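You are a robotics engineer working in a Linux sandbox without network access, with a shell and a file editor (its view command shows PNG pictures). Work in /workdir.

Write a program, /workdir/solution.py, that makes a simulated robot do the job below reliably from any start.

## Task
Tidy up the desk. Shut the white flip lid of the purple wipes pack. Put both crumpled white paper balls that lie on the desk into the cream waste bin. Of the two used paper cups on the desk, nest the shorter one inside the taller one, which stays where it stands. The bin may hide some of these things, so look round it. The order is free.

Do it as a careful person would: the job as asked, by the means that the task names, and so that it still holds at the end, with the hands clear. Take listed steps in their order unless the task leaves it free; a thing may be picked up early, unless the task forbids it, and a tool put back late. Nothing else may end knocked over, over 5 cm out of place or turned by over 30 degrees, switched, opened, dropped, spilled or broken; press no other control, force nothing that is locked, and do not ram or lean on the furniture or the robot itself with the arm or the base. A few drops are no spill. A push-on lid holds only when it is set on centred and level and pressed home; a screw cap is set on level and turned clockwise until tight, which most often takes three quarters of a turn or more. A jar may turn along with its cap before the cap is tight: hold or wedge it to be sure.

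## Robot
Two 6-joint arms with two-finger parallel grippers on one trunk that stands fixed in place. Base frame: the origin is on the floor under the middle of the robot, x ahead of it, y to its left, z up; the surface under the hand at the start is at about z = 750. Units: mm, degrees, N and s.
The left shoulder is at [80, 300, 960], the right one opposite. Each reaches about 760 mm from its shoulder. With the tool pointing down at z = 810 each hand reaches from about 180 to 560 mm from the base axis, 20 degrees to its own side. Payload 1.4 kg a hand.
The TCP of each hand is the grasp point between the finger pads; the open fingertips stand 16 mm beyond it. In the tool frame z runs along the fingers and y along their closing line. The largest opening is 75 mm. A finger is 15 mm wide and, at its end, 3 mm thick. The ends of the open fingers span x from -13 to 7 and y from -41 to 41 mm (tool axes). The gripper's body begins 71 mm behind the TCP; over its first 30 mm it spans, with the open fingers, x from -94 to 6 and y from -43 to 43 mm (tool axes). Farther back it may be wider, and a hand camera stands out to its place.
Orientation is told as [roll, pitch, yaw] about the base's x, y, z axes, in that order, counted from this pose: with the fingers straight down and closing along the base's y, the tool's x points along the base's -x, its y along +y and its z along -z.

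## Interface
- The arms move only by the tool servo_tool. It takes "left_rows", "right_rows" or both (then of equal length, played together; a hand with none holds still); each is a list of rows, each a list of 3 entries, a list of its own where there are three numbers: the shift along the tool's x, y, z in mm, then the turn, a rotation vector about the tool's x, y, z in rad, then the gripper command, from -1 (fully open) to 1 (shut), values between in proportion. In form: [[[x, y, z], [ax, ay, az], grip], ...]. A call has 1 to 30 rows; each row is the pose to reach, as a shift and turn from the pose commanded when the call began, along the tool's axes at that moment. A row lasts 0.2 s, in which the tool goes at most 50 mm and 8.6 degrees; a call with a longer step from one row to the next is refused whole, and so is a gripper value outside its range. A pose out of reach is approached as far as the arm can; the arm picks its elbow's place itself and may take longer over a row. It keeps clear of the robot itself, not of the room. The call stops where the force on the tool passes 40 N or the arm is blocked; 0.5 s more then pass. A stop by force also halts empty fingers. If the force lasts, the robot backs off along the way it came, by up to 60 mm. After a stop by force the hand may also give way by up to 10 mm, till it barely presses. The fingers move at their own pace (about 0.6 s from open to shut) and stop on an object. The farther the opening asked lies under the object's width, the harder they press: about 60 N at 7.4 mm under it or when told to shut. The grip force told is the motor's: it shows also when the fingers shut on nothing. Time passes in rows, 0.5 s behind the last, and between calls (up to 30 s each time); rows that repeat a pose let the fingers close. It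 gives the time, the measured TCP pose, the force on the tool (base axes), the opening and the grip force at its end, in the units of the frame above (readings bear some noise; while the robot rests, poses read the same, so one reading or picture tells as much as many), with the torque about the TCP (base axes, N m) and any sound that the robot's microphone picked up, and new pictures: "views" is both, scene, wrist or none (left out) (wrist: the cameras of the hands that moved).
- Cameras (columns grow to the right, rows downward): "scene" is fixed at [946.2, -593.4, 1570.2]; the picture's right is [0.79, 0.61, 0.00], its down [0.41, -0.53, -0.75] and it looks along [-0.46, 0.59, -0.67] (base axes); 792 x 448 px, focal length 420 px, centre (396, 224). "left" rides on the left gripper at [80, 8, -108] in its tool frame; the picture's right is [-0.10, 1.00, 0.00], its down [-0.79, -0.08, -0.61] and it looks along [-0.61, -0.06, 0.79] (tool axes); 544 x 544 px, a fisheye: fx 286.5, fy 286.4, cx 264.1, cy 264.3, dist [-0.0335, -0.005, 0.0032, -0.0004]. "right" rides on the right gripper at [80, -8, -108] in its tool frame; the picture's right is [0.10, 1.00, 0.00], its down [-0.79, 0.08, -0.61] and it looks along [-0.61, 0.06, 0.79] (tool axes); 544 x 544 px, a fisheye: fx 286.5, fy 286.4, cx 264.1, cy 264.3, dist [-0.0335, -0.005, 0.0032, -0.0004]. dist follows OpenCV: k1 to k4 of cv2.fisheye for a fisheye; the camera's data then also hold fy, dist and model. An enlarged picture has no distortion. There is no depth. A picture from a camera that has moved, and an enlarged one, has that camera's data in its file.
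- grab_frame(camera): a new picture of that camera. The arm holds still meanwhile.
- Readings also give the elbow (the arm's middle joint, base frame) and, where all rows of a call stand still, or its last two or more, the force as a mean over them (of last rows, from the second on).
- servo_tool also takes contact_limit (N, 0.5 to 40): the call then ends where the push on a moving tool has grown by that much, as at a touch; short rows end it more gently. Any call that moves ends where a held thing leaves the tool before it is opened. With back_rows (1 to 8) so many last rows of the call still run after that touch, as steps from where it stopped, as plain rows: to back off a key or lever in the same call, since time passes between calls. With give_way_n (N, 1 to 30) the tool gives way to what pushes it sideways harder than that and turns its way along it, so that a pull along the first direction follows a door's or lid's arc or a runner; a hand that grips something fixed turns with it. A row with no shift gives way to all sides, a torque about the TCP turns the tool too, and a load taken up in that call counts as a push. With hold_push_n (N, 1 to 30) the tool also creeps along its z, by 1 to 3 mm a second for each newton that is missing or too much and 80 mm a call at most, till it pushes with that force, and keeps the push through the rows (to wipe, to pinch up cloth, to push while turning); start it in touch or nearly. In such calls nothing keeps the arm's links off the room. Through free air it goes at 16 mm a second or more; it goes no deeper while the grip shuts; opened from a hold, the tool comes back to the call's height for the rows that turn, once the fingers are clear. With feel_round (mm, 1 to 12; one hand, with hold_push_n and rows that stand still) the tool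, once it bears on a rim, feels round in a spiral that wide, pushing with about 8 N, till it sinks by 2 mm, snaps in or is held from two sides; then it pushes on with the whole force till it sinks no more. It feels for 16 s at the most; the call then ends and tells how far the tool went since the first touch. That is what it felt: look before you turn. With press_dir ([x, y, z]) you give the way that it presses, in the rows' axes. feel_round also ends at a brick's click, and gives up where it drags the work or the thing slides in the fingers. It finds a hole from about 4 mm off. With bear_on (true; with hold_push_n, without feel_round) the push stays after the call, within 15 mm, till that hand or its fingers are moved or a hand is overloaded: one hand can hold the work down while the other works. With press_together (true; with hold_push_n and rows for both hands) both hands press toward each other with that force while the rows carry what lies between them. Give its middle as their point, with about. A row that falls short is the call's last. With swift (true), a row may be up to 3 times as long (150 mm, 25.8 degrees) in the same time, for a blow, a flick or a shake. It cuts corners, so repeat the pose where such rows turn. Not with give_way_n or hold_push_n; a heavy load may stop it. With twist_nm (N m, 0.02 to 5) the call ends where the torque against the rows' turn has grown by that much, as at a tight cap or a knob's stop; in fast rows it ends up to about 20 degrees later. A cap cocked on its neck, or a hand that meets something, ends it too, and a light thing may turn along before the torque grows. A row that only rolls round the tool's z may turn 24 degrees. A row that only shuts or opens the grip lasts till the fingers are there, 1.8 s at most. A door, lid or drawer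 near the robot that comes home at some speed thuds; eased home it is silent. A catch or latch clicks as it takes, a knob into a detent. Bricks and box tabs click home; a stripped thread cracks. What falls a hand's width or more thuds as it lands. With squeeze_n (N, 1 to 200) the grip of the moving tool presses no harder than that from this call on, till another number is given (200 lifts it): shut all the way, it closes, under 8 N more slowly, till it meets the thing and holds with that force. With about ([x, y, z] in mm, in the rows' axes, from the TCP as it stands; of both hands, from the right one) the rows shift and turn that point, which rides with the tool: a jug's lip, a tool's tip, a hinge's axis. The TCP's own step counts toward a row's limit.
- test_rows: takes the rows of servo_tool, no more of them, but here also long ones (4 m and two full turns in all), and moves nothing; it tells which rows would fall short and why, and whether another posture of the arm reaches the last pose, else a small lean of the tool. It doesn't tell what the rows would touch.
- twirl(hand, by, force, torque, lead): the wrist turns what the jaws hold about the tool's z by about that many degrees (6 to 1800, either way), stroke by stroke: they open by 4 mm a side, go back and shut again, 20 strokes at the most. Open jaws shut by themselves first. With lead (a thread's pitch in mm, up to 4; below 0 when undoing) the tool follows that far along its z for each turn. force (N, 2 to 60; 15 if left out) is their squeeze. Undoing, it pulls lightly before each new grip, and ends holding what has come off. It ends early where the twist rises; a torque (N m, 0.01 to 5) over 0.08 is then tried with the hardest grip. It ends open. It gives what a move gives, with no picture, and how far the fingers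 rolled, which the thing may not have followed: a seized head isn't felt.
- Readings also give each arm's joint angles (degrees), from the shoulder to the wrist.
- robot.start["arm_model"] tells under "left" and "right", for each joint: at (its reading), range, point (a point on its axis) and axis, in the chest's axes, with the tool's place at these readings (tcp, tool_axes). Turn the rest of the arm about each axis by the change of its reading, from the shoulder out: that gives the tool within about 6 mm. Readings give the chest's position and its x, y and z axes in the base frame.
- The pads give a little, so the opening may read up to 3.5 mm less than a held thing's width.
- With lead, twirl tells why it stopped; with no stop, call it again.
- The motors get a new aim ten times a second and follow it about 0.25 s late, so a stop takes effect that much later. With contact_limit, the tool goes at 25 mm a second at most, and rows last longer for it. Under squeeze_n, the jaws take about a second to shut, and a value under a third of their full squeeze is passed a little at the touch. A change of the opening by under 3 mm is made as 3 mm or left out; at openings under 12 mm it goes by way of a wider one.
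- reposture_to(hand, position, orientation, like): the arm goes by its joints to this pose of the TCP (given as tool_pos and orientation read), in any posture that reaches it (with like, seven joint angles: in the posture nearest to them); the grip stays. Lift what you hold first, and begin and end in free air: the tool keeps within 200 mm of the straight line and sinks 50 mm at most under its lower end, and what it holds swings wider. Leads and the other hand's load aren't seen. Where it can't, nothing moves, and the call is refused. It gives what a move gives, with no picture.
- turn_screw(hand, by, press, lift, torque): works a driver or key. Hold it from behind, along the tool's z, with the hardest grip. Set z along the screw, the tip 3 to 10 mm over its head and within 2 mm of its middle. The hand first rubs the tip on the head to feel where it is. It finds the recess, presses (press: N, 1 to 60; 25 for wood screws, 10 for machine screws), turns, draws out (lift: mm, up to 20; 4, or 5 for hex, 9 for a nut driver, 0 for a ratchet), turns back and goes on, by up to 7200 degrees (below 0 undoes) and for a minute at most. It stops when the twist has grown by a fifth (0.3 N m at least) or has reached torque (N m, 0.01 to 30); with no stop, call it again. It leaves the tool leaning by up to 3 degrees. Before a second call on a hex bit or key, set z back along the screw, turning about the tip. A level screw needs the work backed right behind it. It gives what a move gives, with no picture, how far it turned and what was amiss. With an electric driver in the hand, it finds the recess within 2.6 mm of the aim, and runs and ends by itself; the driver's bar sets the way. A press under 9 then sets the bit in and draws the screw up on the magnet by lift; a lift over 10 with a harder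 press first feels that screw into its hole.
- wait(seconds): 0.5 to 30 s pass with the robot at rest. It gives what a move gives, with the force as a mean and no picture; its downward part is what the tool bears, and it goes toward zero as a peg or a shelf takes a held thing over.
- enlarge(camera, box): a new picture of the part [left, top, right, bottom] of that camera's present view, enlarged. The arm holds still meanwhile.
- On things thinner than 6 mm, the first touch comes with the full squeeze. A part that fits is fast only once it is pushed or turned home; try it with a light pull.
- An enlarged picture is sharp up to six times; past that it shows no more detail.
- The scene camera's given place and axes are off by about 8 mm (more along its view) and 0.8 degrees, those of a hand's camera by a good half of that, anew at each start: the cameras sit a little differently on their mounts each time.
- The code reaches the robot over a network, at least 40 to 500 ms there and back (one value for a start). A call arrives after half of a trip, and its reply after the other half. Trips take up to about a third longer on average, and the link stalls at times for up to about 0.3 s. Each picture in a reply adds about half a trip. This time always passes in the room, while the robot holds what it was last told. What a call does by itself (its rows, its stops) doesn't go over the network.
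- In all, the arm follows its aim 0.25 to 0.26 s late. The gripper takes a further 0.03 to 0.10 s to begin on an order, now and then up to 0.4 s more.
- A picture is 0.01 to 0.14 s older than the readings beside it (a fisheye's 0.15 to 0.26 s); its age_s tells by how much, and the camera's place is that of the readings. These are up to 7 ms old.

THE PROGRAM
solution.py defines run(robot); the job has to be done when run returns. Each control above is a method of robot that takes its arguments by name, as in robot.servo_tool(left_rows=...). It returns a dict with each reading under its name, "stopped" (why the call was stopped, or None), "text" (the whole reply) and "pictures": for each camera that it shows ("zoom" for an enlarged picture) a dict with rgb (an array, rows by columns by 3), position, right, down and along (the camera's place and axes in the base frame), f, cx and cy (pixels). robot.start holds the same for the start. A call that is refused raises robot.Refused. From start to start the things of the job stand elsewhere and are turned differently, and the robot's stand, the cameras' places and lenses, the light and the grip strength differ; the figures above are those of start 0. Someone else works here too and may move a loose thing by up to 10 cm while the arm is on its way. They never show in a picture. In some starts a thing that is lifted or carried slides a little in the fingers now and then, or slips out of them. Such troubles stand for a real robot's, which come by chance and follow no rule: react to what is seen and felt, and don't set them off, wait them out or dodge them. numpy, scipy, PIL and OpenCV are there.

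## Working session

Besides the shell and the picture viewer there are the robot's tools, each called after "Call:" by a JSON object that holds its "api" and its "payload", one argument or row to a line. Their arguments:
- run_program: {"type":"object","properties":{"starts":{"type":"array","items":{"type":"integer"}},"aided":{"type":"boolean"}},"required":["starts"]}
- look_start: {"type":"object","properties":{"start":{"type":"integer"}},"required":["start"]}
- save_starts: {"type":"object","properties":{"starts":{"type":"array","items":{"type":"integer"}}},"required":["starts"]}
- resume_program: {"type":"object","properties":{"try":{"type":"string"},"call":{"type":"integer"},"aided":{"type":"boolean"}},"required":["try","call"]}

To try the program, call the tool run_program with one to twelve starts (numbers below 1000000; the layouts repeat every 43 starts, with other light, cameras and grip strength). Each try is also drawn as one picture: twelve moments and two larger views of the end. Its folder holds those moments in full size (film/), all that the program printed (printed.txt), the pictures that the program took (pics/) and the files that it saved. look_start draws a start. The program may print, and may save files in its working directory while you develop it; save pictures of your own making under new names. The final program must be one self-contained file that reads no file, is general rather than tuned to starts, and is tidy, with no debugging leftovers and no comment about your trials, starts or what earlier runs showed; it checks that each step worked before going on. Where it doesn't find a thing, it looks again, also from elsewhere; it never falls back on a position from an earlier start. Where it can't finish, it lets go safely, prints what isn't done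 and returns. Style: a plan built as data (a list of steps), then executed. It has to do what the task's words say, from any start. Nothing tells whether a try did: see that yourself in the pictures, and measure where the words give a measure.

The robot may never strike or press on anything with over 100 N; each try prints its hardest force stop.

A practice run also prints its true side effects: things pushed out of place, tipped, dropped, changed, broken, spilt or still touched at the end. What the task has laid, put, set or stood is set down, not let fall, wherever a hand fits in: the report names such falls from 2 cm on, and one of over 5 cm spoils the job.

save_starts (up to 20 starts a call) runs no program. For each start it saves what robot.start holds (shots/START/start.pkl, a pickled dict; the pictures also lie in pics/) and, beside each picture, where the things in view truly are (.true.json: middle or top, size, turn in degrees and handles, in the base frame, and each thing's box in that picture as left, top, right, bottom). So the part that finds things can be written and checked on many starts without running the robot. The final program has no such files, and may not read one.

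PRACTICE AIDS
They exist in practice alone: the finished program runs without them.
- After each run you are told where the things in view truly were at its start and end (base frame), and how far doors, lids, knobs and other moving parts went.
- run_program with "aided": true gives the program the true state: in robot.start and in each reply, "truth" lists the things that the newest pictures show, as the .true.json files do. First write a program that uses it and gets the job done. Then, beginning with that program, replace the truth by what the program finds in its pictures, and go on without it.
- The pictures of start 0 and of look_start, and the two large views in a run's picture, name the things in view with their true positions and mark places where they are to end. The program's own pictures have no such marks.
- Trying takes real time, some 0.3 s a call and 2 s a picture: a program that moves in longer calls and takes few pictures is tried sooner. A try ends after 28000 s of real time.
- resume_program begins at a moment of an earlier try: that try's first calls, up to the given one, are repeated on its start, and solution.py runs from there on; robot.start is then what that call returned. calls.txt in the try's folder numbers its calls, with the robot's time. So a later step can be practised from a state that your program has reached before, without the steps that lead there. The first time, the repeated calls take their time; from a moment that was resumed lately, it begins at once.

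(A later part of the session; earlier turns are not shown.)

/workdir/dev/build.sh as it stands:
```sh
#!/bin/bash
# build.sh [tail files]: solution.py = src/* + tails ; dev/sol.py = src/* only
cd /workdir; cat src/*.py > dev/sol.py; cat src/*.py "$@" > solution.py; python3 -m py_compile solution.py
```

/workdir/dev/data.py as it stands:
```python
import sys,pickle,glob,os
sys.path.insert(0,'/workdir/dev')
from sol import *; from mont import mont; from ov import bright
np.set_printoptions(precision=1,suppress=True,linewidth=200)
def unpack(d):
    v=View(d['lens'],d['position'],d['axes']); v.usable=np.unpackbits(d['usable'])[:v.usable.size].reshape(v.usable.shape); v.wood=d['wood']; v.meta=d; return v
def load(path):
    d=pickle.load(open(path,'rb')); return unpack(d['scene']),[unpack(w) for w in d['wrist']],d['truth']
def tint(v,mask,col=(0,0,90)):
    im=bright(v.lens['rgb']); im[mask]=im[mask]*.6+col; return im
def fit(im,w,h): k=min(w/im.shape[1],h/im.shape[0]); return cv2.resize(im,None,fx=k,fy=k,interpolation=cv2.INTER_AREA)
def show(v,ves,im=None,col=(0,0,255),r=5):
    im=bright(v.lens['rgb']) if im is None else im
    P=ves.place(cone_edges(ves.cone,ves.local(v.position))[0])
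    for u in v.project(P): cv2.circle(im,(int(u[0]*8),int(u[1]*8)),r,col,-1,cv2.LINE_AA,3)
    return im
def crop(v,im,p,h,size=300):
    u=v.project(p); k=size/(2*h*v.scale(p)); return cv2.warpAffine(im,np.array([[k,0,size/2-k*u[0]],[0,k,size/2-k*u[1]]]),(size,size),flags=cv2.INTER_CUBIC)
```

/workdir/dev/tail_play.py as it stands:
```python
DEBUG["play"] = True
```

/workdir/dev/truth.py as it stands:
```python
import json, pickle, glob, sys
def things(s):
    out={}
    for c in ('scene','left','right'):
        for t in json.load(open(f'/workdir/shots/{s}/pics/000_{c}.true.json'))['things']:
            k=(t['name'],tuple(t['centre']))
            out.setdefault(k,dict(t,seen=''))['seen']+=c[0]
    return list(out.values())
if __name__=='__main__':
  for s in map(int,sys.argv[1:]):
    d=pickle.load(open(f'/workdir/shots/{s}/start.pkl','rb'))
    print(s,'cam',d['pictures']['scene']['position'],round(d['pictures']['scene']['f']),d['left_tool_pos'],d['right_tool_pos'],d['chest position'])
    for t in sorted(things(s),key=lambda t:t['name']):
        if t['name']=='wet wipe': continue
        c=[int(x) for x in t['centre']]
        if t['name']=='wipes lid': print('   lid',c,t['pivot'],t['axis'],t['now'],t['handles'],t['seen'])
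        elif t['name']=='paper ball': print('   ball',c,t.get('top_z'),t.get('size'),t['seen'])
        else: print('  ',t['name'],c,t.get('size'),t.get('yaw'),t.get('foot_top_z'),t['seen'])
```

Call:
{"api": "run_program", "payload": {
  "starts": [825243,26089,129161,521236,10784,387422,243244,955583]
}}

```text
start 825243: the program ran to its end; ended at 268 s after 164 calls; force stops 0; side effects: none; picture: runs/048_start825243/film.png
truly, at the start (base frame, mm): wipes lid middle [710.0, 204.0, 845.0], turned to 100.0 degrees (shut 0.0, open 150.0); paper ball middle [772.0, -298.0, 773.0]; waste bin middle [503.0, -82.0, 878.0], turned 96.0 degrees; paper ball middle [537.0, 205.0, 768.0]; used paper cup middle [547.0, -411.0, 799.0], turned 98.0 degrees; tall used paper cup middle [710.0, -216.0, 808.0], turned -9.0 degrees; wet wipe middle [710.0, 170.0, 799.0], its own corners [[642.0, 132.0, 798.0], [643.0, 203.0, 802.0], [778.0, 203.0, 802.0], [777.0, 132.0, 798.0]], 36% lying open; wet wipes pack middle [710.0, 170.0, 781.0], turned -90.0 degrees
truly, at the end (base frame, mm): wipes lid middle [710.0, 169.0, 816.0], turned to -0.0 degrees (shut 0.0, open 150.0); paper ball middle [485.0, -77.0, 778.0]; waste bin middle [503.0, -82.0, 878.0], turned 96.0 degrees; used paper cup middle [708.0, -217.0, 849.0], turned 129.0 degrees; tall used paper cup middle [708.0, -218.0, 808.0], turned -15.0 degrees
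truly, parts that move: wipes lid turns from 0 (shut) to 150 (open) degrees: 100 at the start, -0 to 100 on the way, -0 at the end; small notebook cover turns from 0 (shut) to 175 (open) degrees: -0 at the start, -0 to -0 on the way, -0 at the end; earbud case lid turns from 0 (shut) to 105 (open) degrees: -0 at the start, -0 to -0 on the way, -0 at the end; ctrl key slides from 0 (shut) to 1 (open) mm: -0 at the start, -0 to -0 on the way, -0 at the end; fn key slides from 0 (shut) to 1 (open) mm: -0 at the start, -0 to -0 on the way, -0 at the end; click pad slides from 0 (shut) to 1 (open) mm: -0 at the start, -0 to -0 on the way, -0 at the end; lock key slides from 0 (shut) to 1 (open) mm: -0 at the start, -0 to -0 on the way, -0 at the end; shift key slides from 0 (shut) to 1 (open) mm: -0 at the start, -0 to -0 on the way, -0 at the end
Could not put the other paper ball into the bin this time: there is too little room at a paper ball.
The desk is tidy.

start 26089: the program ran to its end; ended at 223 s after 140 calls; force stops 0; side effects: none; picture: runs/048_start26089/film.png
truly, at the start (base frame, mm): wipes lid middle [660.0, 254.0, 845.0], turned to 100.0 degrees (shut 0.0, open 150.0); paper ball middle [722.0, -248.0, 773.0]; waste bin middle [447.0, -35.0, 878.0], turned 7.0 degrees; paper ball middle [487.0, 255.0, 768.0]; used paper cup middle [595.0, -257.0, 799.0], turned 130.0 degrees; tall used paper cup middle [696.0, -85.0, 808.0], turned 47.0 degrees; wet wipe middle [660.0, 220.0, 799.0], its own corners [[592.0, 182.0, 798.0], [593.0, 253.0, 802.0], [728.0, 253.0, 802.0], [727.0, 182.0, 798.0]], 36% lying open; wet wipes pack middle [660.0, 220.0, 781.0], turned -90.0 degrees
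truly, at the end (base frame, mm): wipes lid middle [662.0, 219.0, 816.0], turned to -0.0 degrees (shut 0.0, open 150.0); paper ball middle [425.0, -34.0, 782.0]; waste bin middle [447.0, -35.0, 878.0], turned 7.0 degrees; used paper cup middle [696.0, -86.0, 843.0], turned -179.0 degrees; tall used paper cup middle [696.0, -86.0, 808.0], turned 46.0 degrees
truly, parts that move: wipes lid turns from 0 (shut) to 150 (open) degrees: 100 at the start, -0 to 100 on the way, -0 at the end; small notebook cover turns from 0 (shut) to 175 (open) degrees: -0 at the start, -0 to -0 on the way, -0 at the end; earbud case lid turns from 0 (shut) to 105 (open) degrees: -0 at the start, -0 to -0 on the way, -0 at the end; ctrl key slides from 0 (shut) to 1 (open) mm: -0 at the start, -0 to -0 on the way, -0 at the end; fn key slides from 0 (shut) to 1 (open) mm: -0 at the start, -0 to -0 on the way, -0 at the end; shift key slides from 0 (shut) to 1 (open) mm: -0 at the start, -0 to -0 on the way, -0 at the end; lock key slides from 0 (shut) to 1 (open) mm: -0 at the start, -0 to -0 on the way, -0 at the end; forward arrow key slides from 0 (shut) to 1 (open) mm: -0 at the start, -0 to -0 on the way, -0 at the end
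Could not put the other paper ball into the bin this time: there is too little room at a paper ball.
The desk is tidy.

start 129161: the program ran to its end; ended at 221 s after 142 calls; force stops 0; side effects: none; picture: runs/048_start129161/film.png
truly, at the start (base frame, mm): wipes lid middle [610.0, 204.0, 845.0], turned to 100.0 degrees (shut 0.0, open 150.0); paper ball middle [672.0, -298.0, 773.0]; waste bin middle [430.0, -50.0, 878.0], turned -90.0 degrees; paper ball middle [437.0, 205.0, 768.0]; used paper cup middle [364.0, -356.0, 799.0], turned -29.0 degrees; tall used paper cup middle [631.0, -99.0, 808.0], turned -104.0 degrees; wet wipe middle [610.0, 170.0, 799.0], its own corners [[542.0, 132.0, 798.0], [543.0, 203.0, 802.0], [678.0, 203.0, 802.0], [677.0, 132.0, 798.0]], 36% lying open; wet wipes pack middle [610.0, 170.0, 781.0], turned -90.0 degrees; binned tissue middle [425.0, -35.0, 765.0], its own corners [[383.0, 0.0, 795.0], [346.0, -88.0, 760.0], [468.0, -54.0, 786.0], [492.0, 19.0, 754.0]], 72% lying open; charging plug middle [615.0, -469.0, 754.0], turned 90.0 degrees; drinking bottle middle [805.0, -385.0, 845.0], turned -90.0 degrees; bottle cap middle [805.0, -387.0, 940.0], turned -90.0 degrees; small notebook cover middle [813.0, 333.0, 754.0], turned to -0.0 degrees (shut 0.0, open 175.0); small notebook middle [813.0, 333.0, 752.0], turned 39.0 degrees; earbud case lid middle [814.0, 180.0, 771.0], turned to -0.0 degrees (shut 0.0, open 105.0)
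truly, at the end (base frame, mm): wipes lid middle [610.0, 169.0, 816.0], turned to -0.0 degrees (shut 0.0, open 150.0); paper ball middle [394.0, -47.0, 783.0]; waste bin middle [430.0, -50.0, 878.0], turned -90.0 degrees; used paper cup middle [629.0, -105.0, 848.0], turned 100.0 degrees; tall used paper cup middle [629.0, -105.0, 808.0], turned -92.0 degrees; binned tissue middle [425.0, -34.0, 761.0], its own corners [[385.0, -1.0, 793.0], [344.0, -86.0, 764.0], [471.0, -60.0, 789.0], [491.0, 19.0, 754.0]], 77% lying open; charging plug middle [615.0, -469.0, 754.0], turned 90.0 degrees
truly, parts that move: wipes lid turns from 0 (shut) to 150 (open) degrees: 100 at the start, -0 to 100 on the way, -0 at the end; small notebook cover turns from 0 (shut) to 175 (open) degrees: -0 at the start, -0 to -0 on the way, -0 at the end; earbud case lid turns from 0 (shut) to 105 (open) degrees: -0 at the start, -0 to -0 on the way, -0 at the end; ctrl key slides from 0 (shut) to 1 (open) mm: -0 at the start, -0 to -0 on the way, -0 at the end; fn key slides from 0 (shut) to 1 (open) mm: -0 at the start, -0 to -0 on the way, -0 at the end; forward arrow key slides from 0 (shut) to 1 (open) mm: -0 at the start, -0 to -0 on the way, -0 at the end; down arrow key slides from 0 (shut) to 1 (open) mm: -0 at the start, -0 to -0 on the way, -0 at the end; end key slides from 0 (shut) to 1 (open) mm: -0 at the start, -0 to -0 on the way, -0 at the end
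The desk is tidy.

start 521236: the program ran to its end; ended at 179 s after 104 calls; force stops 0; side effects: none; picture: runs/048_start521236/film.png
truly, at the start (base frame, mm): wipes lid middle [660.0, 204.0, 845.0], turned to 100.0 degrees (shut 0.0, open 150.0); paper ball middle [722.0, -298.0, 773.0]; waste bin middle [576.0, -76.0, 878.0], turned -10.0 degrees; paper ball middle [487.0, 205.0, 768.0]; used paper cup middle [568.0, -321.0, 799.0], turned 47.0 degrees; tall used paper cup middle [833.0, -259.0, 808.0], turned -125.0 degrees; wet wipe middle [660.0, 170.0, 799.0], its own corners [[592.0, 132.0, 798.0], [593.0, 203.0, 802.0], [728.0, 203.0, 802.0], [727.0, 132.0, 798.0]], 36% lying open; wet wipes pack middle [660.0, 170.0, 781.0], turned -90.0 degrees; charging plug middle [665.0, -469.0, 754.0], turned 90.0 degrees
truly, at the end (base frame, mm): wipes lid middle [663.0, 168.0, 816.0], turned to -0.0 degrees (shut 0.0, open 150.0); waste bin middle [576.0, -76.0, 878.0], turned -10.0 degrees; used paper cup middle [568.0, -321.0, 799.0], turned 47.0 degrees; tall used paper cup middle [833.0, -259.0, 808.0], turned -125.0 degrees
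truly, parts that move: wipes lid turns from 0 (shut) to 150 (open) degrees: 100 at the start, -0 to 100 on the way, -0 at the end; small notebook cover turns from 0 (shut) to 175 (open) degrees: -0 at the start, -0 to -0 on the way, -0 at the end; earbud case lid turns from 0 (shut) to 105 (open) degrees: -0 at the start, -0 to -0 on the way, -0 at the end; forward arrow key slides from 0 (shut) to 1 (open) mm: -0 at the start, -0 to -0 on the way, -0 at the end; down arrow key slides from 0 (shut) to 1 (open) mm: -0 at the start, -0 to -0 on the way, -0 at the end; end key slides from 0 (shut) to 1 (open) mm: -0 at the start, -0 to -0 on the way, -0 at the end; up arrow key slides from 0 (shut) to 1 (open) mm: -0 at the start, -0 to -0 on the way, -0 at the end; second shift key slides from 0 (shut) to 1 (open) mm: -0 at the start, -0 to -0 on the way, -0 at the end
Could not put the other paper ball into the bin this time: there is too little room at a paper ball.
Could not nest the short cup in the tall one this time: there is too little room at the cups.
Could not put the other paper ball into the bin this time: there is too little room at a paper ball.
Could not nest the short cup in the tall one this time: there is too little room at the cups.
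Could not nest the short cup in the tall one this time: there is too little room at the cups.
Could not nest the short cup in the tall one this time: there is too little room at the cups.
Could not nest the short cup in the tall one this time: there is too little room at the cups.
Could not nest the short cup in the tall one this time: there is too little room at the cups.
Could not nest the short cup in the tall one this time: there is too little room at the cups.
Could not nest the short cup in the tall one this time: there is too little room at the cups.
Could not nest the short cup in the tall one this time: there is too little room at the cups.
Not done: nest the short cup in the tall one.

start 10784: the program ran to its end; ended at 254 s after 145 calls; force stops 0; side effects: none; picture: runs/048_start10784/film.png
truly, at the start (base frame, mm): wipes lid middle [660.0, 204.0, 845.0], turned to 100.0 degrees (shut 0.0, open 150.0); paper ball middle [722.0, -298.0, 773.0]; waste bin middle [510.0, -51.0, 878.0], turned 83.0 degrees; paper ball middle [487.0, 205.0, 768.0]; used paper cup middle [434.0, -244.0, 799.0], turned 95.0 degrees; tall used paper cup middle [807.0, -260.0, 808.0], turned 21.0 degrees; wet wipe middle [660.0, 170.0, 799.0], its own corners [[592.0, 132.0, 798.0], [593.0, 203.0, 802.0], [728.0, 203.0, 802.0], [727.0, 132.0, 798.0]], 36% lying open; wet wipes pack middle [660.0, 170.0, 781.0], turned -90.0 degrees; charging plug middle [665.0, -469.0, 754.0], turned 90.0 degrees
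truly, at the end (base frame, mm): wipes lid middle [663.0, 168.0, 816.0], turned to -0.0 degrees (shut 0.0, open 150.0); waste bin middle [510.0, -51.0, 878.0], turned 83.0 degrees; used paper cup middle [808.0, -260.0, 843.0], turned 44.0 degrees; tall used paper cup middle [807.0, -260.0, 808.0], turned 22.0 degrees
truly, parts that move: wipes lid turns from 0 (shut) to 150 (open) degrees: 100 at the start, -0 to 100 on the way, -0 at the end; small notebook cover turns from 0 (shut) to 175 (open) degrees: -0 at the start, -0 to -0 on the way, -0 at the end; earbud case lid turns from 0 (shut) to 105 (open) degrees: -0 at the start, -0 to -0 on the way, -0 at the end; forward arrow key slides from 0 (shut) to 1 (open) mm: -0 at the start, -0 to -0 on the way, -0 at the end; down arrow key slides from 0 (shut) to 1 (open) mm: -0 at the start, -0 to -0 on the way, -0 at the end; end key slides from 0 (shut) to 1 (open) mm: -0 at the start, -0 to -0 on the way, -0 at the end; up arrow key slides from 0 (shut) to 1 (open) mm: -0 at the start, -0 to -0 on the way, -0 at the end; second shift key slides from 0 (shut) to 1 (open) mm: -0 at the start, -0 to -0 on the way, -0 at the end
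The desk is tidy.

start 387422: the program ran to its end; ended at 257 s after 133 calls; force stops 0; side effects: none; picture: runs/048_start387422/film.png
truly, at the start (base frame, mm): wipes lid middle [660.0, 204.0, 845.0], turned to 100.0 degrees (shut 0.0, open 150.0); paper ball middle [722.0, -298.0, 773.0]; waste bin middle [492.0, -70.0, 878.0], turned 107.0 degrees; paper ball middle [487.0, 205.0, 768.0]; used paper cup middle [553.0, -301.0, 799.0], turned 106.0 degrees; tall used paper cup middle [702.0, -198.0, 808.0], turned 86.0 degrees; wet wipe middle [660.0, 170.0, 799.0], its own corners [[592.0, 132.0, 798.0], [593.0, 203.0, 802.0], [728.0, 203.0, 802.0], [727.0, 132.0, 798.0]], 36% lying open; wet wipes pack middle [660.0, 170.0, 781.0], turned -90.0 degrees; charging plug middle [665.0, -469.0, 754.0], turned 90.0 degrees
truly, at the end (base frame, mm): wipes lid middle [664.0, 168.0, 816.0], turned to -0.0 degrees (shut 0.0, open 150.0); waste bin middle [492.0, -70.0, 878.0], turned 107.0 degrees; used paper cup middle [702.0, -198.0, 843.0], turned 132.0 degrees; tall used paper cup middle [702.0, -198.0, 808.0], turned 87.0 degrees
truly, parts that move: wipes lid turns from 0 (shut) to 150 (open) degrees: 100 at the start, -0 to 100 on the way, -0 at the end; small notebook cover turns from 0 (shut) to 175 (open) degrees: -0 at the start, -0 to -0 on the way, -0 at the end; earbud case lid turns from 0 (shut) to 105 (open) degrees: -0 at the start, -0 to -0 on the way, -0 at the end; ctrl key slides from 0 (shut) to 1 (open) mm: -0 at the start, -0 to -0 on the way, -0 at the end; fn key slides from 0 (shut) to 1 (open) mm: -0 at the start, -0 to -0 on the way, -0 at the end; shift key slides from 0 (shut) to 1 (open) mm: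 -0 at the start, -0 to -0 on the way, -0 at the end; lock key slides from 0 (shut) to 1 (open) mm: -0 at the start, -0 to -0 on the way, -0 at the end; up arrow key slides from 0 (shut) to 1 (open) mm: -0 at the start, -0 to -0 on the way, -0 at the end
The desk is tidy.

start 243244: the program ran to its end; ended at 244 s after 128 calls; force stops 0; side effects: none; picture: runs/048_start243244/film.png
truly, at the start (base frame, mm): wipes lid middle [660.0, 254.0, 845.0], turned to 100.0 degrees (shut 0.0, open 150.0); paper ball middle [722.0, -248.0, 773.0]; waste bin middle [465.0, 15.0, 878.0], turned -100.0 degrees; paper ball middle [487.0, 255.0, 768.0]; used paper cup middle [528.0, -200.0, 799.0], turned 4.0 degrees; tall used paper cup middle [685.0, -95.0, 808.0], turned 102.0 degrees; wet wipe middle [660.0, 220.0, 799.0], its own corners [[592.0, 182.0, 798.0], [593.0, 253.0, 802.0], [728.0, 253.0, 802.0], [727.0, 182.0, 798.0]], 36% lying open; wet wipes pack middle [660.0, 220.0, 781.0], turned -90.0 degrees; binned tissue middle [463.0, 31.0, 765.0], its own corners [[428.0, 73.0, 796.0], [375.0, -7.0, 760.0], [501.0, 4.0, 786.0], [538.0, 72.0, 754.0]], 72% lying open; charging plug middle [665.0, -419.0, 754.0], turned 90.0 degrees
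truly, at the end (base frame, mm): wipes lid middle [664.0, 218.0, 816.0], turned to -0.0 degrees (shut 0.0, open 150.0); paper ball middle [417.0, -25.0, 783.0]; waste bin middle [465.0, 15.0, 878.0], turned -100.0 degrees; used paper cup middle [685.0, -95.0, 848.0], turned 21.0 degrees; tall used paper cup middle [685.0, -95.0, 808.0], turned 102.0 degrees; binned tissue middle [470.0, 28.0, 763.0], its own corners [[430.0, 73.0, 795.0], [377.0, -13.0, 754.0], [522.0, -17.0, 793.0], [538.0, 71.0, 754.0]], 76% lying open
truly, parts that move: wipes lid turns from 0 (shut) to 150 (open) degrees: 100 at the start, -0 to 100 on the way, -0 at the end; small notebook cover turns from 0 (shut) to 175 (open) degrees: -0 at the start, -0 to -0 on the way, -0 at the end; earbud case lid turns from 0 (shut) to 105 (open) degrees: -0 at the start, -0 to -0 on the way, -0 at the end; ctrl key slides from 0 (shut) to 1 (open) mm: -0 at the start, -0 to -0 on the way, -0 at the end; fn key slides from 0 (shut) to 1 (open) mm: -0 at the start, -0 to -0 on the way, -0 at the end; shift key slides from 0 (shut) to 1 (open) mm: -0 at the start, -0 to -0 on the way, -0 at the end; click pad slides from 0 (shut) to 1 (open) mm: -0 at the start, -0 to -0 on the way, -0 at the end; second shift key slides from 0 (shut) to 1 (open) mm: -0 at the start, -0 to -0 on the way, -0 at the end
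The desk is tidy.

start 955583: the program ran to its end; ended at 387 s after 224 calls; force stops 0; side effects: none; picture: runs/048_start955583/film.png
truly, at the start (base frame, mm): wipes lid middle [710.0, 154.0, 845.0], turned to 100.0 degrees (shut 0.0, open 150.0); paper ball middle [772.0, -348.0, 773.0]; waste bin middle [517.0, -76.0, 878.0], turned -180.0 degrees; paper ball middle [537.0, 155.0, 768.0]; used paper cup middle [578.0, -303.0, 799.0], turned 47.0 degrees; tall used paper cup middle [722.0, -215.0, 808.0], turned 121.0 degrees; wet wipe middle [710.0, 120.0, 799.0], its own corners [[642.0, 82.0, 798.0], [643.0, 153.0, 802.0], [778.0, 153.0, 802.0], [777.0, 82.0, 798.0]], 36% lying open; wet wipes pack middle [710.0, 120.0, 781.0], turned -90.0 degrees
truly, at the end (base frame, mm): wipes lid middle [710.0, 119.0, 816.0], turned to -0.0 degrees (shut 0.0, open 150.0); paper ball middle [464.0, -91.0, 781.0]; waste bin middle [517.0, -76.0, 878.0], turned -180.0 degrees; paper ball middle [506.0, -54.0, 772.0]; used paper cup middle [719.0, -216.0, 847.0], turned 64.0 degrees; tall used paper cup middle [719.0, -217.0, 808.0], turned 113.0 degrees
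truly, parts that move: wipes lid turns from 0 (shut) to 150 (open) degrees: 100 at the start, -0 to 100 on the way, -0 at the end; small notebook cover turns from 0 (shut) to 175 (open) degrees: -0 at the start, -0 to -0 on the way, -0 at the end; earbud case lid turns from 0 (shut) to 105 (open) degrees: -0 at the start, -0 to -0 on the way, -0 at the end; ctrl key slides from 0 (shut) to 1 (open) mm: -0 at the start, -0 to -0 on the way, -0 at the end; fn key slides from 0 (shut) to 1 (open) mm: -0 at the start, -0 to -0 on the way, -0 at the end; shift key slides from 0 (shut) to 1 (open) mm: -0 at the start, -0 to -0 on the way, -0 at the end; lock key slides from 0 (shut) to 1 (open) mm: -0 at the start, -0 to -0 on the way, -0 at the end; forward arrow key slides from 0 (shut) to 1 (open) mm: -0 at the start, -0 to -0 on the way, -0 at the end
Could not put the other paper ball into the bin this time: a paper ball is not to be found.
The desk is tidy.
```

View /workdir/runs/048_start521236/film.png

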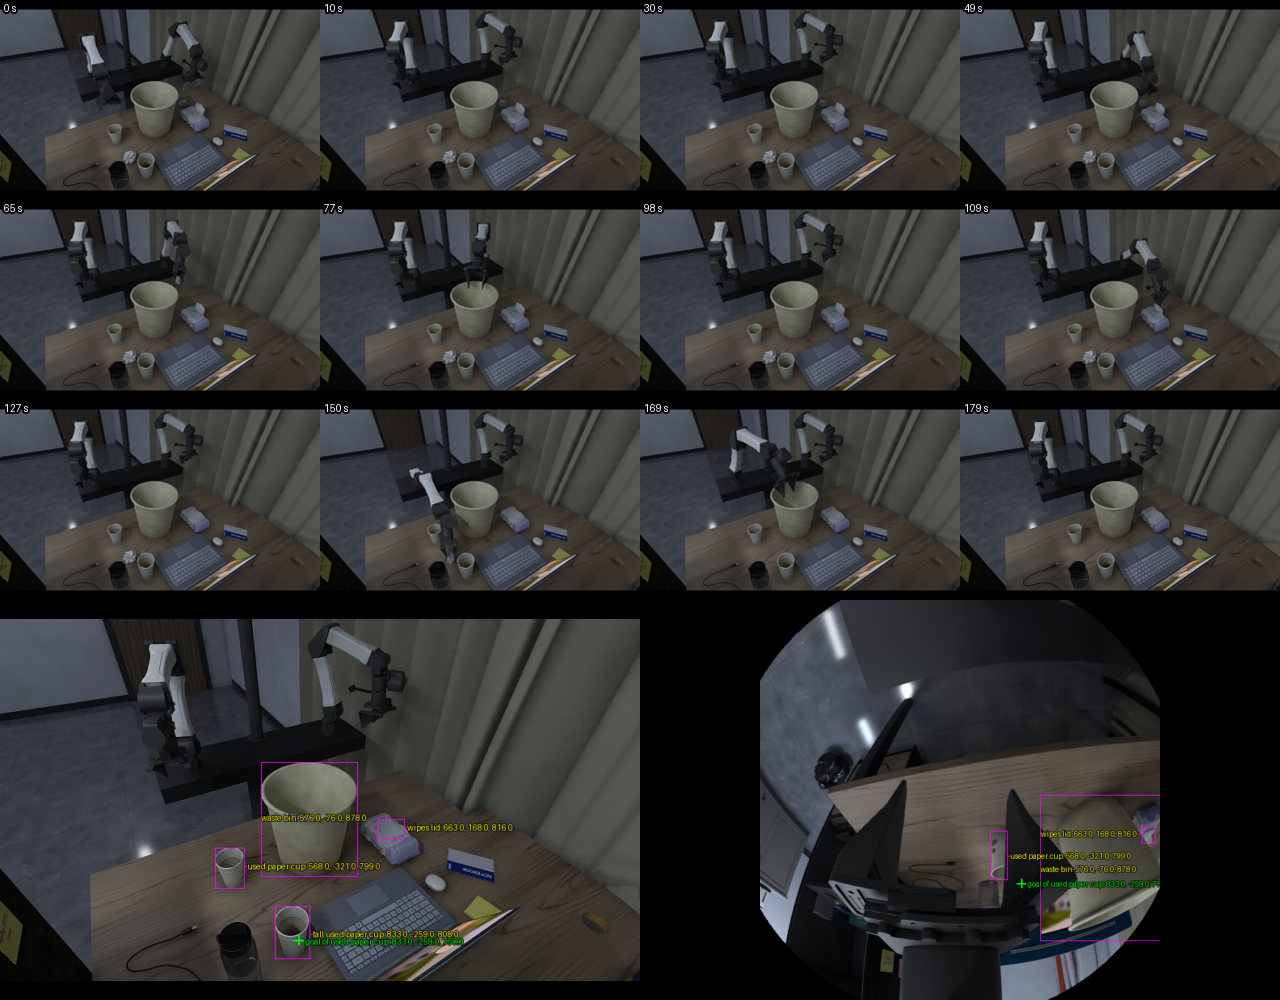

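```bash
cd /workdir; cat src/12_debug.py; cat src/70_cups.py | grep -n "#D"; ls runs | grep -E "start(33|521236)$"; python3 - <<'EOF'
import glob,re
for d in sorted(glob.glob('/workdir/runs/*')):
    m=re.search(r'start(\d+)$',d)
    if m and int(m.group(1))%43==33: print(d)
EOF
ls dev/*.py | tr '\n' ' '
```

```text
import os, pickle, time  #D
np.set_printoptions(precision=1, suppress=True, linewidth=220)  #D
DEBUG = {"out": None, "views": []}  #D
def note(*words):  #D
    if DEBUG["out"]: print(*[round(float(w), 2) if isinstance(w, (float, np.floating)) else w for w in words], file=DEBUG["out"], flush=True)  #D
def keep(tag, v, *things):  #D
    if DEBUG["out"] and v is not None:  #D
        lens = dict(v.lens, rgb=np.clip(v.lens["rgb"], 0, 255).astype(np.uint8)); n = len(DEBUG["views"]); DEBUG["views"].append(tag); note("[view %d %s]" % (n, tag))  #D
        pickle.dump(dict(tag=tag, lens=lens, position=v.position, axes=v.axes, usable=np.packbits(v.usable), wood=v.wood, things=[(type(t).__name__, {k: tuple(x) if k == "cone" else x for k, x in vars(t).items()}) for t in things if t]), open("view%02d.pkl" % n, "wb"))  #D
43:        note("nest plan", arm.side, depth, yaw[best], tilt[best], lean[best], picking[best], placing[best]) if room[best] > 0 else 0  #D
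70:                note("shove", arm.side, bearing(way), rating[best], then, bearing(axes[best, :, 2]), axes[best, 2, 2])  #D
78:    keep("cup", view, seen); note("cup", cup.cone.height, seen.foot, seen.middle - cup.middle, turn_of(seen.lean), share)  #D
105:    keep("held", view, seen); note("held", seen.oval[1], (seen.middle - cup.middle) @ cup.lean, turn_of(cup.lean.T @ seen.lean), share, arm.width)  #D
123:    note("off", off)  #D
150:    note("placing", yaw[best], lean[best], twist[best], rating[best], hanging(arm.held))  #D
180:        note("  over", arm.posture().tcp - over_tall(tall, arm.held, axes, height), bearing(axes[:, 2]), rating.max())  #D
190:    keep("stack", view, inner); note("inner", height, share)  #D
048_start521236
/workdir/runs/040_start6010
/workdir/runs/044_start516033
/workdir/runs/048_start521236
dev/ba.py dev/base.py dev/cam.py dev/chroma.py dev/data.py dev/e50.py dev/ed.py dev/faults1.py dev/feas.py dev/feas2.py dev/final.py dev/final_048.py dev/final_solution.py dev/fing.py dev/fitmodel.py dev/good_041.py dev/good_046.py dev/good_047.py dev/kin.py dev/mont.py dev/ov.py dev/reg.py dev/reg0.py dev/rel.py dev/sol.py dev/t1.py dev/t10.py dev/t11.py dev/t12.py dev/t13.py dev/t14.py dev/t15.py dev/t16.py dev/t17.py dev/t18.py dev/t19.py dev/t2.py dev/t20.py dev/t21.py dev/t22.py dev/t23.py dev/t24.py dev/t25.py dev/t26.py dev/t27.py dev/t28.py dev/t29.py dev/t3.py dev/t30.py dev/t31.py dev/t32.py dev/t33.py dev/t4.py dev/t40.py dev/t41.py dev/t42.py dev/t43.py dev/t44.py dev/t45.py dev/t46.py dev/t47.py dev/t48.py dev/t49.py dev/t5.py dev/t50.py dev/t51.py dev/t52.py dev/t53.py dev/t54.py dev/t55.py dev/t56.py dev/t57.py dev/t58.py dev/t59.py dev/t6.py dev/t60.py dev/t61.py dev/t7.py dev/t8.py dev/t9.py dev/t_dims.py dev/t_find.py dev/t_plan.py dev/table.py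 dev/tail_armpic.py dev/tail_body.py dev/tail_drag.py dev/tail_fault.py dev/tail_ident.py dev/tail_nest.py dev/tail_play.py dev/tail_press.py dev/tail_reach.py dev/tail_roll.py dev/tail_survey.py dev/truth.py dev/views.py 
```

```bash
cd /workdir; cp solution.py dev/final_048.py; sed -i 's/        note("nest plan", arm.side, depth, yaw\[best\], tilt\[best\], lean\[best\], picking\[best\], placing\[best\]) if room\[best\] > 0 else 0  #D/        note("nest plan", arm.side, depth, yaw[best], tilt[best], lean[best], picking[best], placing[best], "max", picking.max(), placing.max()) if depth == 38 or room[best] > 0 else 0  #D/' src/70_cups.py; grep -n "#D" src/60_job.py src/40_arm.py; bash dev/build.sh dev/tail_play.py; grep -h "nest plan\|placing\|error" runs/044_start516033/out.txt runs/040_start6010/out.txt | head -40
```

```text
src/60_job.py:38:        before = view.position  #D
src/60_job.py:40:        note("look", arm.side, learnt, view.position - before, arm.error, arm.joints); keep("look", view)  #D
src/60_job.py:74:            note("stack", cup.foot, [round(float(fit[1]), 2) for fit in fits])  #D
src/60_job.py:82:        note("cups", *[(f[0][0].foot, round(float(f[0][1]), 2), round(float(f[1][1]), 2)) for f in cups])  #D
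src/60_job.py:100:        keep("survey", self.overview, *self.things())  #D
src/60_job.py:114:        note("survey", self.missing(), *[(type(t).__name__, t.middle) for t in self.things()])  #D
src/60_job.py:134:            note("again", vessel.cone.height, found.foot, found.foot - vessel.foot, share); keep("again", view, found)  #D
src/60_job.py:152:                keep("round", view, *self.things())  #D
src/40_arm.py:222:            note("anchor refused", refusal)  #D
src/40_arm.py:224:        note("  anchor", self.joints - self.aim)  #D
nest plan right 33 -2.5 74.0 14 7.31 13.6
nest plan right 28 -2.5 74.0 14 17.31 13.6
nest plan right 22 -17.5 76.0 12 19.38 13.6
placing 2.5 -9.0 0 28.32 68.36
nest plan right 38 -2.5 74.0 12 2.88 2.46
nest plan right 33 -2.5 76.0 10 2.72 2.46
nest plan right 28 -15.0 78.0 8 2.68 2.46
nest plan right 22 15.0 80.0 6 4.76 2.46
nest plan right 38 -2.5 74.0 12 2.88 2.46
nest plan right 33 -2.5 76.0 10 2.72 2.46
nest plan right 28 -15.0 78.0 8 2.68 2.46
nest plan right 22 15.0 80.0 6 4.76 2.46
nest plan right 38 -2.5 74.0 14 2.85 9.24
nest plan right 33 -2.5 74.0 14 12.85 9.24
nest plan right 28 7.5 76.0 12 12.68 9.24
nest plan right 22 15.0 78.0 10 14.63 9.24
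placing 5.0 -9.0 0 26.37 76.93
```

Call:
{"api": "run_program", "payload": {
  "starts": [521236]
}}

```text
start 521236: the program ran to its end; ended at 179 s after 111 calls; force stops 0; side effects: none; picture: runs/049_start521236/film.png
truly, at the start (base frame, mm): wipes lid middle [660.0, 204.0, 845.0], turned to 100.0 degrees (shut 0.0, open 150.0); paper ball middle [722.0, -298.0, 773.0]; waste bin middle [576.0, -76.0, 878.0], turned -10.0 degrees; paper ball middle [487.0, 205.0, 768.0]; used paper cup middle [568.0, -321.0, 799.0], turned 47.0 degrees; tall used paper cup middle [833.0, -259.0, 808.0], turned -125.0 degrees; wet wipe middle [660.0, 170.0, 799.0], its own corners [[592.0, 132.0, 798.0], [593.0, 203.0, 802.0], [728.0, 203.0, 802.0], [727.0, 132.0, 798.0]], 36% lying open; wet wipes pack middle [660.0, 170.0, 781.0], turned -90.0 degrees; charging plug middle [665.0, -469.0, 754.0], turned 90.0 degrees
truly, at the end (base frame, mm): wipes lid middle [663.0, 168.0, 816.0], turned to -0.0 degrees (shut 0.0, open 150.0); waste bin middle [576.0, -76.0, 878.0], turned -10.0 degrees; used paper cup middle [568.0, -321.0, 799.0], turned 47.0 degrees; tall used paper cup middle [833.0, -259.0, 808.0], turned -125.0 degrees
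truly, parts that move: wipes lid turns from 0 (shut) to 150 (open) degrees: 100 at the start, -0 to 100 on the way, -0 at the end; small notebook cover turns from 0 (shut) to 175 (open) degrees: -0 at the start, -0 to -0 on the way, -0 at the end; earbud case lid turns from 0 (shut) to 105 (open) degrees: -0 at the start, -0 to -0 on the way, -0 at the end; forward arrow key slides from 0 (shut) to 1 (open) mm: -0 at the start, -0 to -0 on the way, -0 at the end; down arrow key slides from 0 (shut) to 1 (open) mm: -0 at the start, -0 to -0 on the way, -0 at the end; end key slides from 0 (shut) to 1 (open) mm: -0 at the start, -0 to -0 on the way, -0 at the end; up arrow key slides from 0 (shut) to 1 (open) mm: -0 at the start, -0 to -0 on the way, -0 at the end; second shift key slides from 0 (shut) to 1 (open) mm: -0 at the start, -0 to -0 on the way, -0 at the end
Could not nest the short cup in the tall one this time: there is too little room at the cups.
Could not nest the short cup in the tall one this time: there is too little room at the cups.
Could not nest the short cup in the tall one this time: there is too little room at the cups.
Could not nest the short cup in the tall one this time: there is too little room at the cups.
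Could not nest the short cup in the tall one this time: there is too little room at the cups.
Could not nest the short cup in the tall one this time: there is too little room at the cups.
Could not nest the short cup in the tall one this time: there is too little room at the cups.
Could not nest the short cup in the tall one this time: there is too little room at the cups.
Could not nest the short cup in the tall one this time: there is too little room at the cups.
Not done: nest the short cup in the tall one.
```

```bash
cd /workdir; grep -v "  play\|view" runs/049_start521236/out.txt | head -60 | cut -c1-260; echo; grep -h "look right\|survey" runs/044_start516033/out.txt runs/040_start6010/out.txt | cut -c1-260 | head -20; cat dev/t_plan.py | head -40; cat dev/views.py
```

```text
== look over the desk
  anchor [0. 0. 0. 0. 0. 0.]
  anchor [-0.1  0.   0.   0.   0.1  0. ]
cups (array([ 571.6, -336.7,  750. ]), 1.11, 0.79) (array([ 828.1, -270.3,  750. ]), 0.52, 1.09)
pack [674. 146. 750.] 4.0 0.66 [673. 150. 750.] 2.0 0.55
survey [] ('Vessel', array([582. , -91.1, 877.5])) ('Vessel', array([ 571.6, -336.7,  799. ])) ('Vessel', array([ 837.6, -273.9,  807.5])) ('Pack', array([673., 150., 784.])) ('Ball', array([505.6, 180.6, 769.8])) ('Ball', array([ 726.9, -315.9,  772.4]))
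== put a paper ball into the bin 12
ball grip left [505.6 180.6 769.8] 0 -9.0 9.0 0.0 18.65
ball grip left [505.6 180.6 769.8] -7 -9.0 9.0 0.0 25.02
ball grip left [505.6 180.6 769.8] -14 -9.0 5.0 0.0 25.9
ball grip right [505.6 180.6 769.8] 0 45.0 45.0 0.0 21.11
ball grip right [505.6 180.6 769.8] -7 45.0 45.0 0.0 29.2
ball grip right [505.6 180.6 769.8] -14 45.0 45.0 0.0 34.02
ball grip right [ 726.9 -315.9  772.4] 0 -18.0 49.0 0.0 8.97
ball grip right [ 726.9 -315.9  772.4] -7 18.0 45.0 -15.0 12.82
ball grip right [ 726.9 -315.9  772.4] -14 27.0 49.0 0.0 10.95
look left True [-1.5  2.1  0.6] [ -0.   -0.5   0.7  -0.3  -2.1   2.4  -0.    0.4   0.8  14.6 -17.5  -0.5  -0.1  -1.3] [-13.4  41.3  79.6  49.8   3.1  -6.9]
paper [ 0 -6] 2303 0.98 [2.9 3.8] -0.82
seen [-3.3  0.8  0. ] 18.63
gripped 26.5
drop -40.0 55.0 50.0 -10.0 32.19
again 255.0 [583.1 -91.4 750. ] [ 1.1 -0.3 -0. ] 0.68
== look over the desk
cups (array([ 571.4, -336.7,  750. ]), 1.11, 0.76) (array([ 828.4, -268. ,  750. ]), 0.43, 1.05)
pack [674. 146. 750.] 4.0 0.67 [671.5 150.  750. ] 1.0 0.54
survey [] ('Vessel', array([583.3, -91.3, 877.5])) ('Vessel', array([ 571.4, -336.7,  799. ])) ('Vessel', array([ 837.7, -274.1,  807.5])) ('Pack', array([671.5, 150. , 784. ])) ('Ball', array([ 726.9, -316.3,  772.4]))
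== put the other paper ball into the bin 12
ball grip right [ 726.9 -316.3  772.4] 0 -18.0 49.0 0.0 8.6
ball grip right [ 726.9 -316.3  772.4] -7 18.0 45.0 -15.0 13.15
ball grip right [ 726.9 -316.3  772.4] -14 27.0 49.0 0.0 10.93
look right True [-1.3  0.4 -0. ] [ -0.8  -0.9  -0.5  -1.5   0.5   0.7   0.4   0.4   0.3   7.4 -17.6   0.5  -0.6  -0.4] [ -2.8  58.9  61.   19.9  14.9 -31.5]
paper [-3 -5] 2449 0.96 [3.4 4.5] -0.34
seen [-0.9 -3.9  0. ] 12.15
gripped 37.4
drop 20.0 40.0 50.0 10.0 28.73
again 255.0 [581.4 -90.5 750. ] [-2.   0.8  0. ] 0.67
== look over the desk
cups (array([ 828.4, -268. ,  750. ]), 0.43, 1.13) (array([ 571.4, -336.7,  750. ]), 1.13, 0.79)
pack [674. 146. 750.] 6.0 0.67 [672.  149.5 750. ] 1.0 0.53
survey [] ('Vessel', array([582.8, -91.4, 877.5])) ('Vessel', array([ 571.4, -336.7,  799. ])) ('Vessel', array([ 837.7, -274. ,  807.5])) ('Pack', array([672. , 149.5, 784. ]))
== shut the lid of the wipes pack 12
lid left -10.0 37.5 23.4
look left True [-0.1  0.8 -0.2] [  0.1  -0.3   0.9  -0.6  -2.1   2.6  -0.    0.4   0.7  14.9 -16.5  -0.2   0.1  -1.4] [ 1.4 46.6 63.1 33.  -4.8  6.5]
lid seen [-4.5 -1.   0. ] -3.0 0.42 [-3.  0.  0.] 0.0 0.26
press 14 [ 0.3 -0.1  1. ] [ 4.3 -1.5  0.4] [3.9, -1.4, 4.7] None True
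== look over the desk
cups (array([ 828.3, -267.8,  750. ]), 0.43, 1.16) (array([ 571.3, -336.7,  750. ]), 1.13, 0.8)
survey [] ('Vessel', array([583.9, -91.5, 877.5])) ('Vessel', array([ 571.3, -336.7,  799. ])) ('Vessel', array([ 837.4, -273.8,  807.5])) ('Pack', array([667.5, 148.5, 784. ]))
== nest the short cup in the tall one 12
nest plan left 38 -85.0 46.0 0 -inf -inf max -inf -inf
nest plan right 38 -5.0 64.0 0 31.45 -inf max 83.79 -inf
FAILED nest the short cup in the tall one there is too little room at the cups 
== nest the short cup in the tall one 12
nest plan left 38 -85.0 46.0 0 -inf -inf max -inf -inf
nest plan right 38 -5.0 64.0 0 31.45 -inf max 83.79 -inf
FAILED nest the short cup in the tall one there is too little room at the cups 
== nest the short cup in the tall one 8
nest plan left 38 -85.0 46.0 0 -inf -inf max -inf -inf
nest plan right 38 -5.0 64.0 0 31.45 -inf max 83.79 -inf
nest plan left 38 -85.0 46.0 0 -inf -inf max -inf -inf

[view 0 survey]
survey [] ('Vessel', array([567.5, -75.3, 877.5])) ('Vessel', array([ 557.3, -324.2,  799. ])) ('Vessel', array([ 827.3, -263.4,  807.5])) ('Pack', array([656. , 173.5, 784. ])) ('Ball', array([483.6, 208.1, 769.8])) ('Ball', array([ 714.1, -302.8,  772.4]))
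[view 11 survey]
survey [] ('Vessel', array([567.9, -75.5, 877.5])) ('Vessel', array([ 557.4, -324.2,  799. ])) ('Vessel', array([ 827.3, -263.4,  807.5])) ('Pack', array([656., 173., 784.])) ('Ball', array([ 714.1, -302.8,  772.4]))
look right True [ 0.3 -0.1  1.1] [-0.3 -0.4  0.  -2.1  0.5  0.7  0.2  0.4  0.5 -6.7  3.   0.1 -0.7  2.1] [ -6.8  60.6  59.8  18.3  24.9 -25. ]
[view 18 survey]
survey [] ('Vessel', array([567.9, -75.5, 877.5])) ('Vessel', array([ 557.4, -324.2,  799. ])) ('Vessel', array([ 827.3, -263.4,  807.5])) ('Pack', array([656. , 173.5, 784. ]))
[view 23 survey]
survey [] ('Vessel', array([567.8, -75.5, 877.5])) ('Vessel', array([ 557.4, -324.2,  799. ])) ('Vessel', array([ 827.4, -263.3,  807.5])) ('Pack', array([659.5, 169.5, 784. ]))
look right True [ 1.1 -0.4  0.6] [-0.3 -0.6 -0.1 -2.1  0.5  0.7  0.3  0.5  0.3 -7.3  2.2  0.6 -0.6  1.9] [ -2.3  33.2 147.3 -72.6   0.3  -1. ]
[view 37 survey]
survey [] ('Vessel', array([568.1, -75.6, 877.5])) ('Vessel', array([ 808.5, -279.2,  820. ])) ('Pack', array([659.5, 169.5, 784. ]))
[view 0 survey]
survey [] ('Vessel', array([565.8, -79.5, 877.5])) ('Vessel', array([ 558.3, -321.6,  799. ])) ('Vessel', array([ 821. , -261.3,  807.5])) ('Pack', array([654.5, 162.5, 784. ])) ('Ball', array([486.4, 198. , 769.8])) ('Ball', array([ 709.4, -300.9,  771.8]))
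[view 11 survey]
survey [] ('Vessel', array([565.9, -79.6, 877.5])) ('Vessel', array([ 558.4, -321.6,  799. ])) ('Vessel', array([ 821. , -261.4,  807.5])) ('Pack', array([653.5, 162.5, 784. ])) ('Ball', array([ 709.4, -300.9,  771.8]))
[view 16 survey]
survey [] ('Vessel', array([565.9, -79.5, 877.5])) ('Vessel', array([ 558.3, -321.6,  799. ])) ('Vessel', array([ 821. , -261.3,  807.5])) ('Pack', array([650.5, 164. , 784. ])) ('Ball', array([ 709.4, -300.9,  771.8]))
look right True [-2.8  0.1  0.6] [-0.3 -0.1 -0.3 -2.3  0.6  0.9  0.2  0.4  0.6 -5.8 -3.8  0.7 -0.5 -0.7] [ -5.6  73.2  34.1  30.9  28.8 -28.3]
[view 19 survey]
from data import *
from truth import things
import sol,time
sol.DEBUG["out"]=None
class R: start=pickle.load(open('/workdir/shots/0/start.pkl','rb'))
desk=Desk(R)
def setup(s):
    T=things(s); g=lambda n:[np.array(t['centre']) for t in T if t['name']==n]
    desk.bin=Vessel(BIN,at_height(g('waste bin')[0],0)); desk.short=Vessel(SHORT_CUP,at_height(g('used paper cup')[0],0)); desk.tall=Vessel(TALL_CUP,at_height(g('tall used paper cup')[0],0))
    desk.pack=Pack(at_height(g('wet wipes pack')[0],0),0.); desk.balls=sorted([Ball(b,33. if b[1]<0 else 29.) for b in g('paper ball')],key=lambda b:b.middle[1])
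    for a in desk.arms: a.error[:]=0; a.held=None; a.joints=a.solve(np.array([235.0, 375 * a.outward, DESK + 200]), attitude(20 * a.outward, 5))[0]
def desc(gs):
    g=max(gs,key=lambda g:g.score); z=g.axes[:,2]
    return '%3d(d%d y%d t%d r%d)'%(max(g.room,-99),g.depth,round(bearing(z)),round(np.degrees(np.arccos(-z[2]))),np.degrees(np.arcsin(g.axes[2,1])))
if __name__=='__main__':
  sol.note=lambda *w:None; L,Rr=desk.arms
  for s in (map(int,sys.argv[1:]) if sys.argv[1:] else range(31)):
    setup(s); t=time.time(); out=['near',desc(ball_grips(desk,L,desk.balls[-1])),'lid',desc(lid_grips(desk,L)),'far',desc(ball_grips(desk,Rr,desk.balls[0]))]
    sh=desk.short; desk.short=None; out+=[desc(ball_grips(desk,Rr,desk.balls[0]))]; desk.short=sh
    out+=['cup',desc(cup_grips(desk,Rr))]; desk.balls=[]; out+=[desc(cup_grips(desk,Rr))]
    print(s,*out)
  print(time.time()-t)
# views.py RUN [indices or tag] : montage of saved views with the fitted things
from data import *
import sol
def things_of(d):
    out=[]
    for n,k in d['things']:
        if 'cone' in k: k=dict(k,cone=Cone(*k['cone']))
        out.append(getattr(sol,n)(**k))
    return out
def get(run,i): d=pickle.load(open(f'{run}/view{i:02d}.pkl','rb')); return unpack(d),things_of(d),d['tag']
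def draw(v,T):
    im=bright(v.lens['rgb'])
    for t in T:
        if isinstance(t,Vessel): show(v,t,im,r=8)
        elif isinstance(t,Ball): u=v.project(t.middle); cv2.circle(im,(int(u[0]),int(u[1])),int(t.radius*v.scale(t.middle)),(0,0,255),1)
        else:
            for u in v.project(t.outline()[::-3]): cv2.circle(im,(int(u[0]),int(u[1])),1,(0,0,255),-1)
    return im
if __name__=='__main__':
    run=sys.argv[1]; S=int(os.environ.get('S',400)); n=len(glob.glob(run+'/view*.pkl')); ims=[]
    for i in range(n):
        v,T,tag=get(run,i)
        if sys.argv[2:] and str(i) not in sys.argv[2:] and tag not in sys.argv[2:]: continue
        im=fit(draw(v,T),S,S); cv2.putText(im,f'{i} {tag}',(4,18),0,.6,(0,255,255),2); ims.append(im)
    mont(ims,min(len(ims),1600//S),'/workdir/dev/a.png')
```

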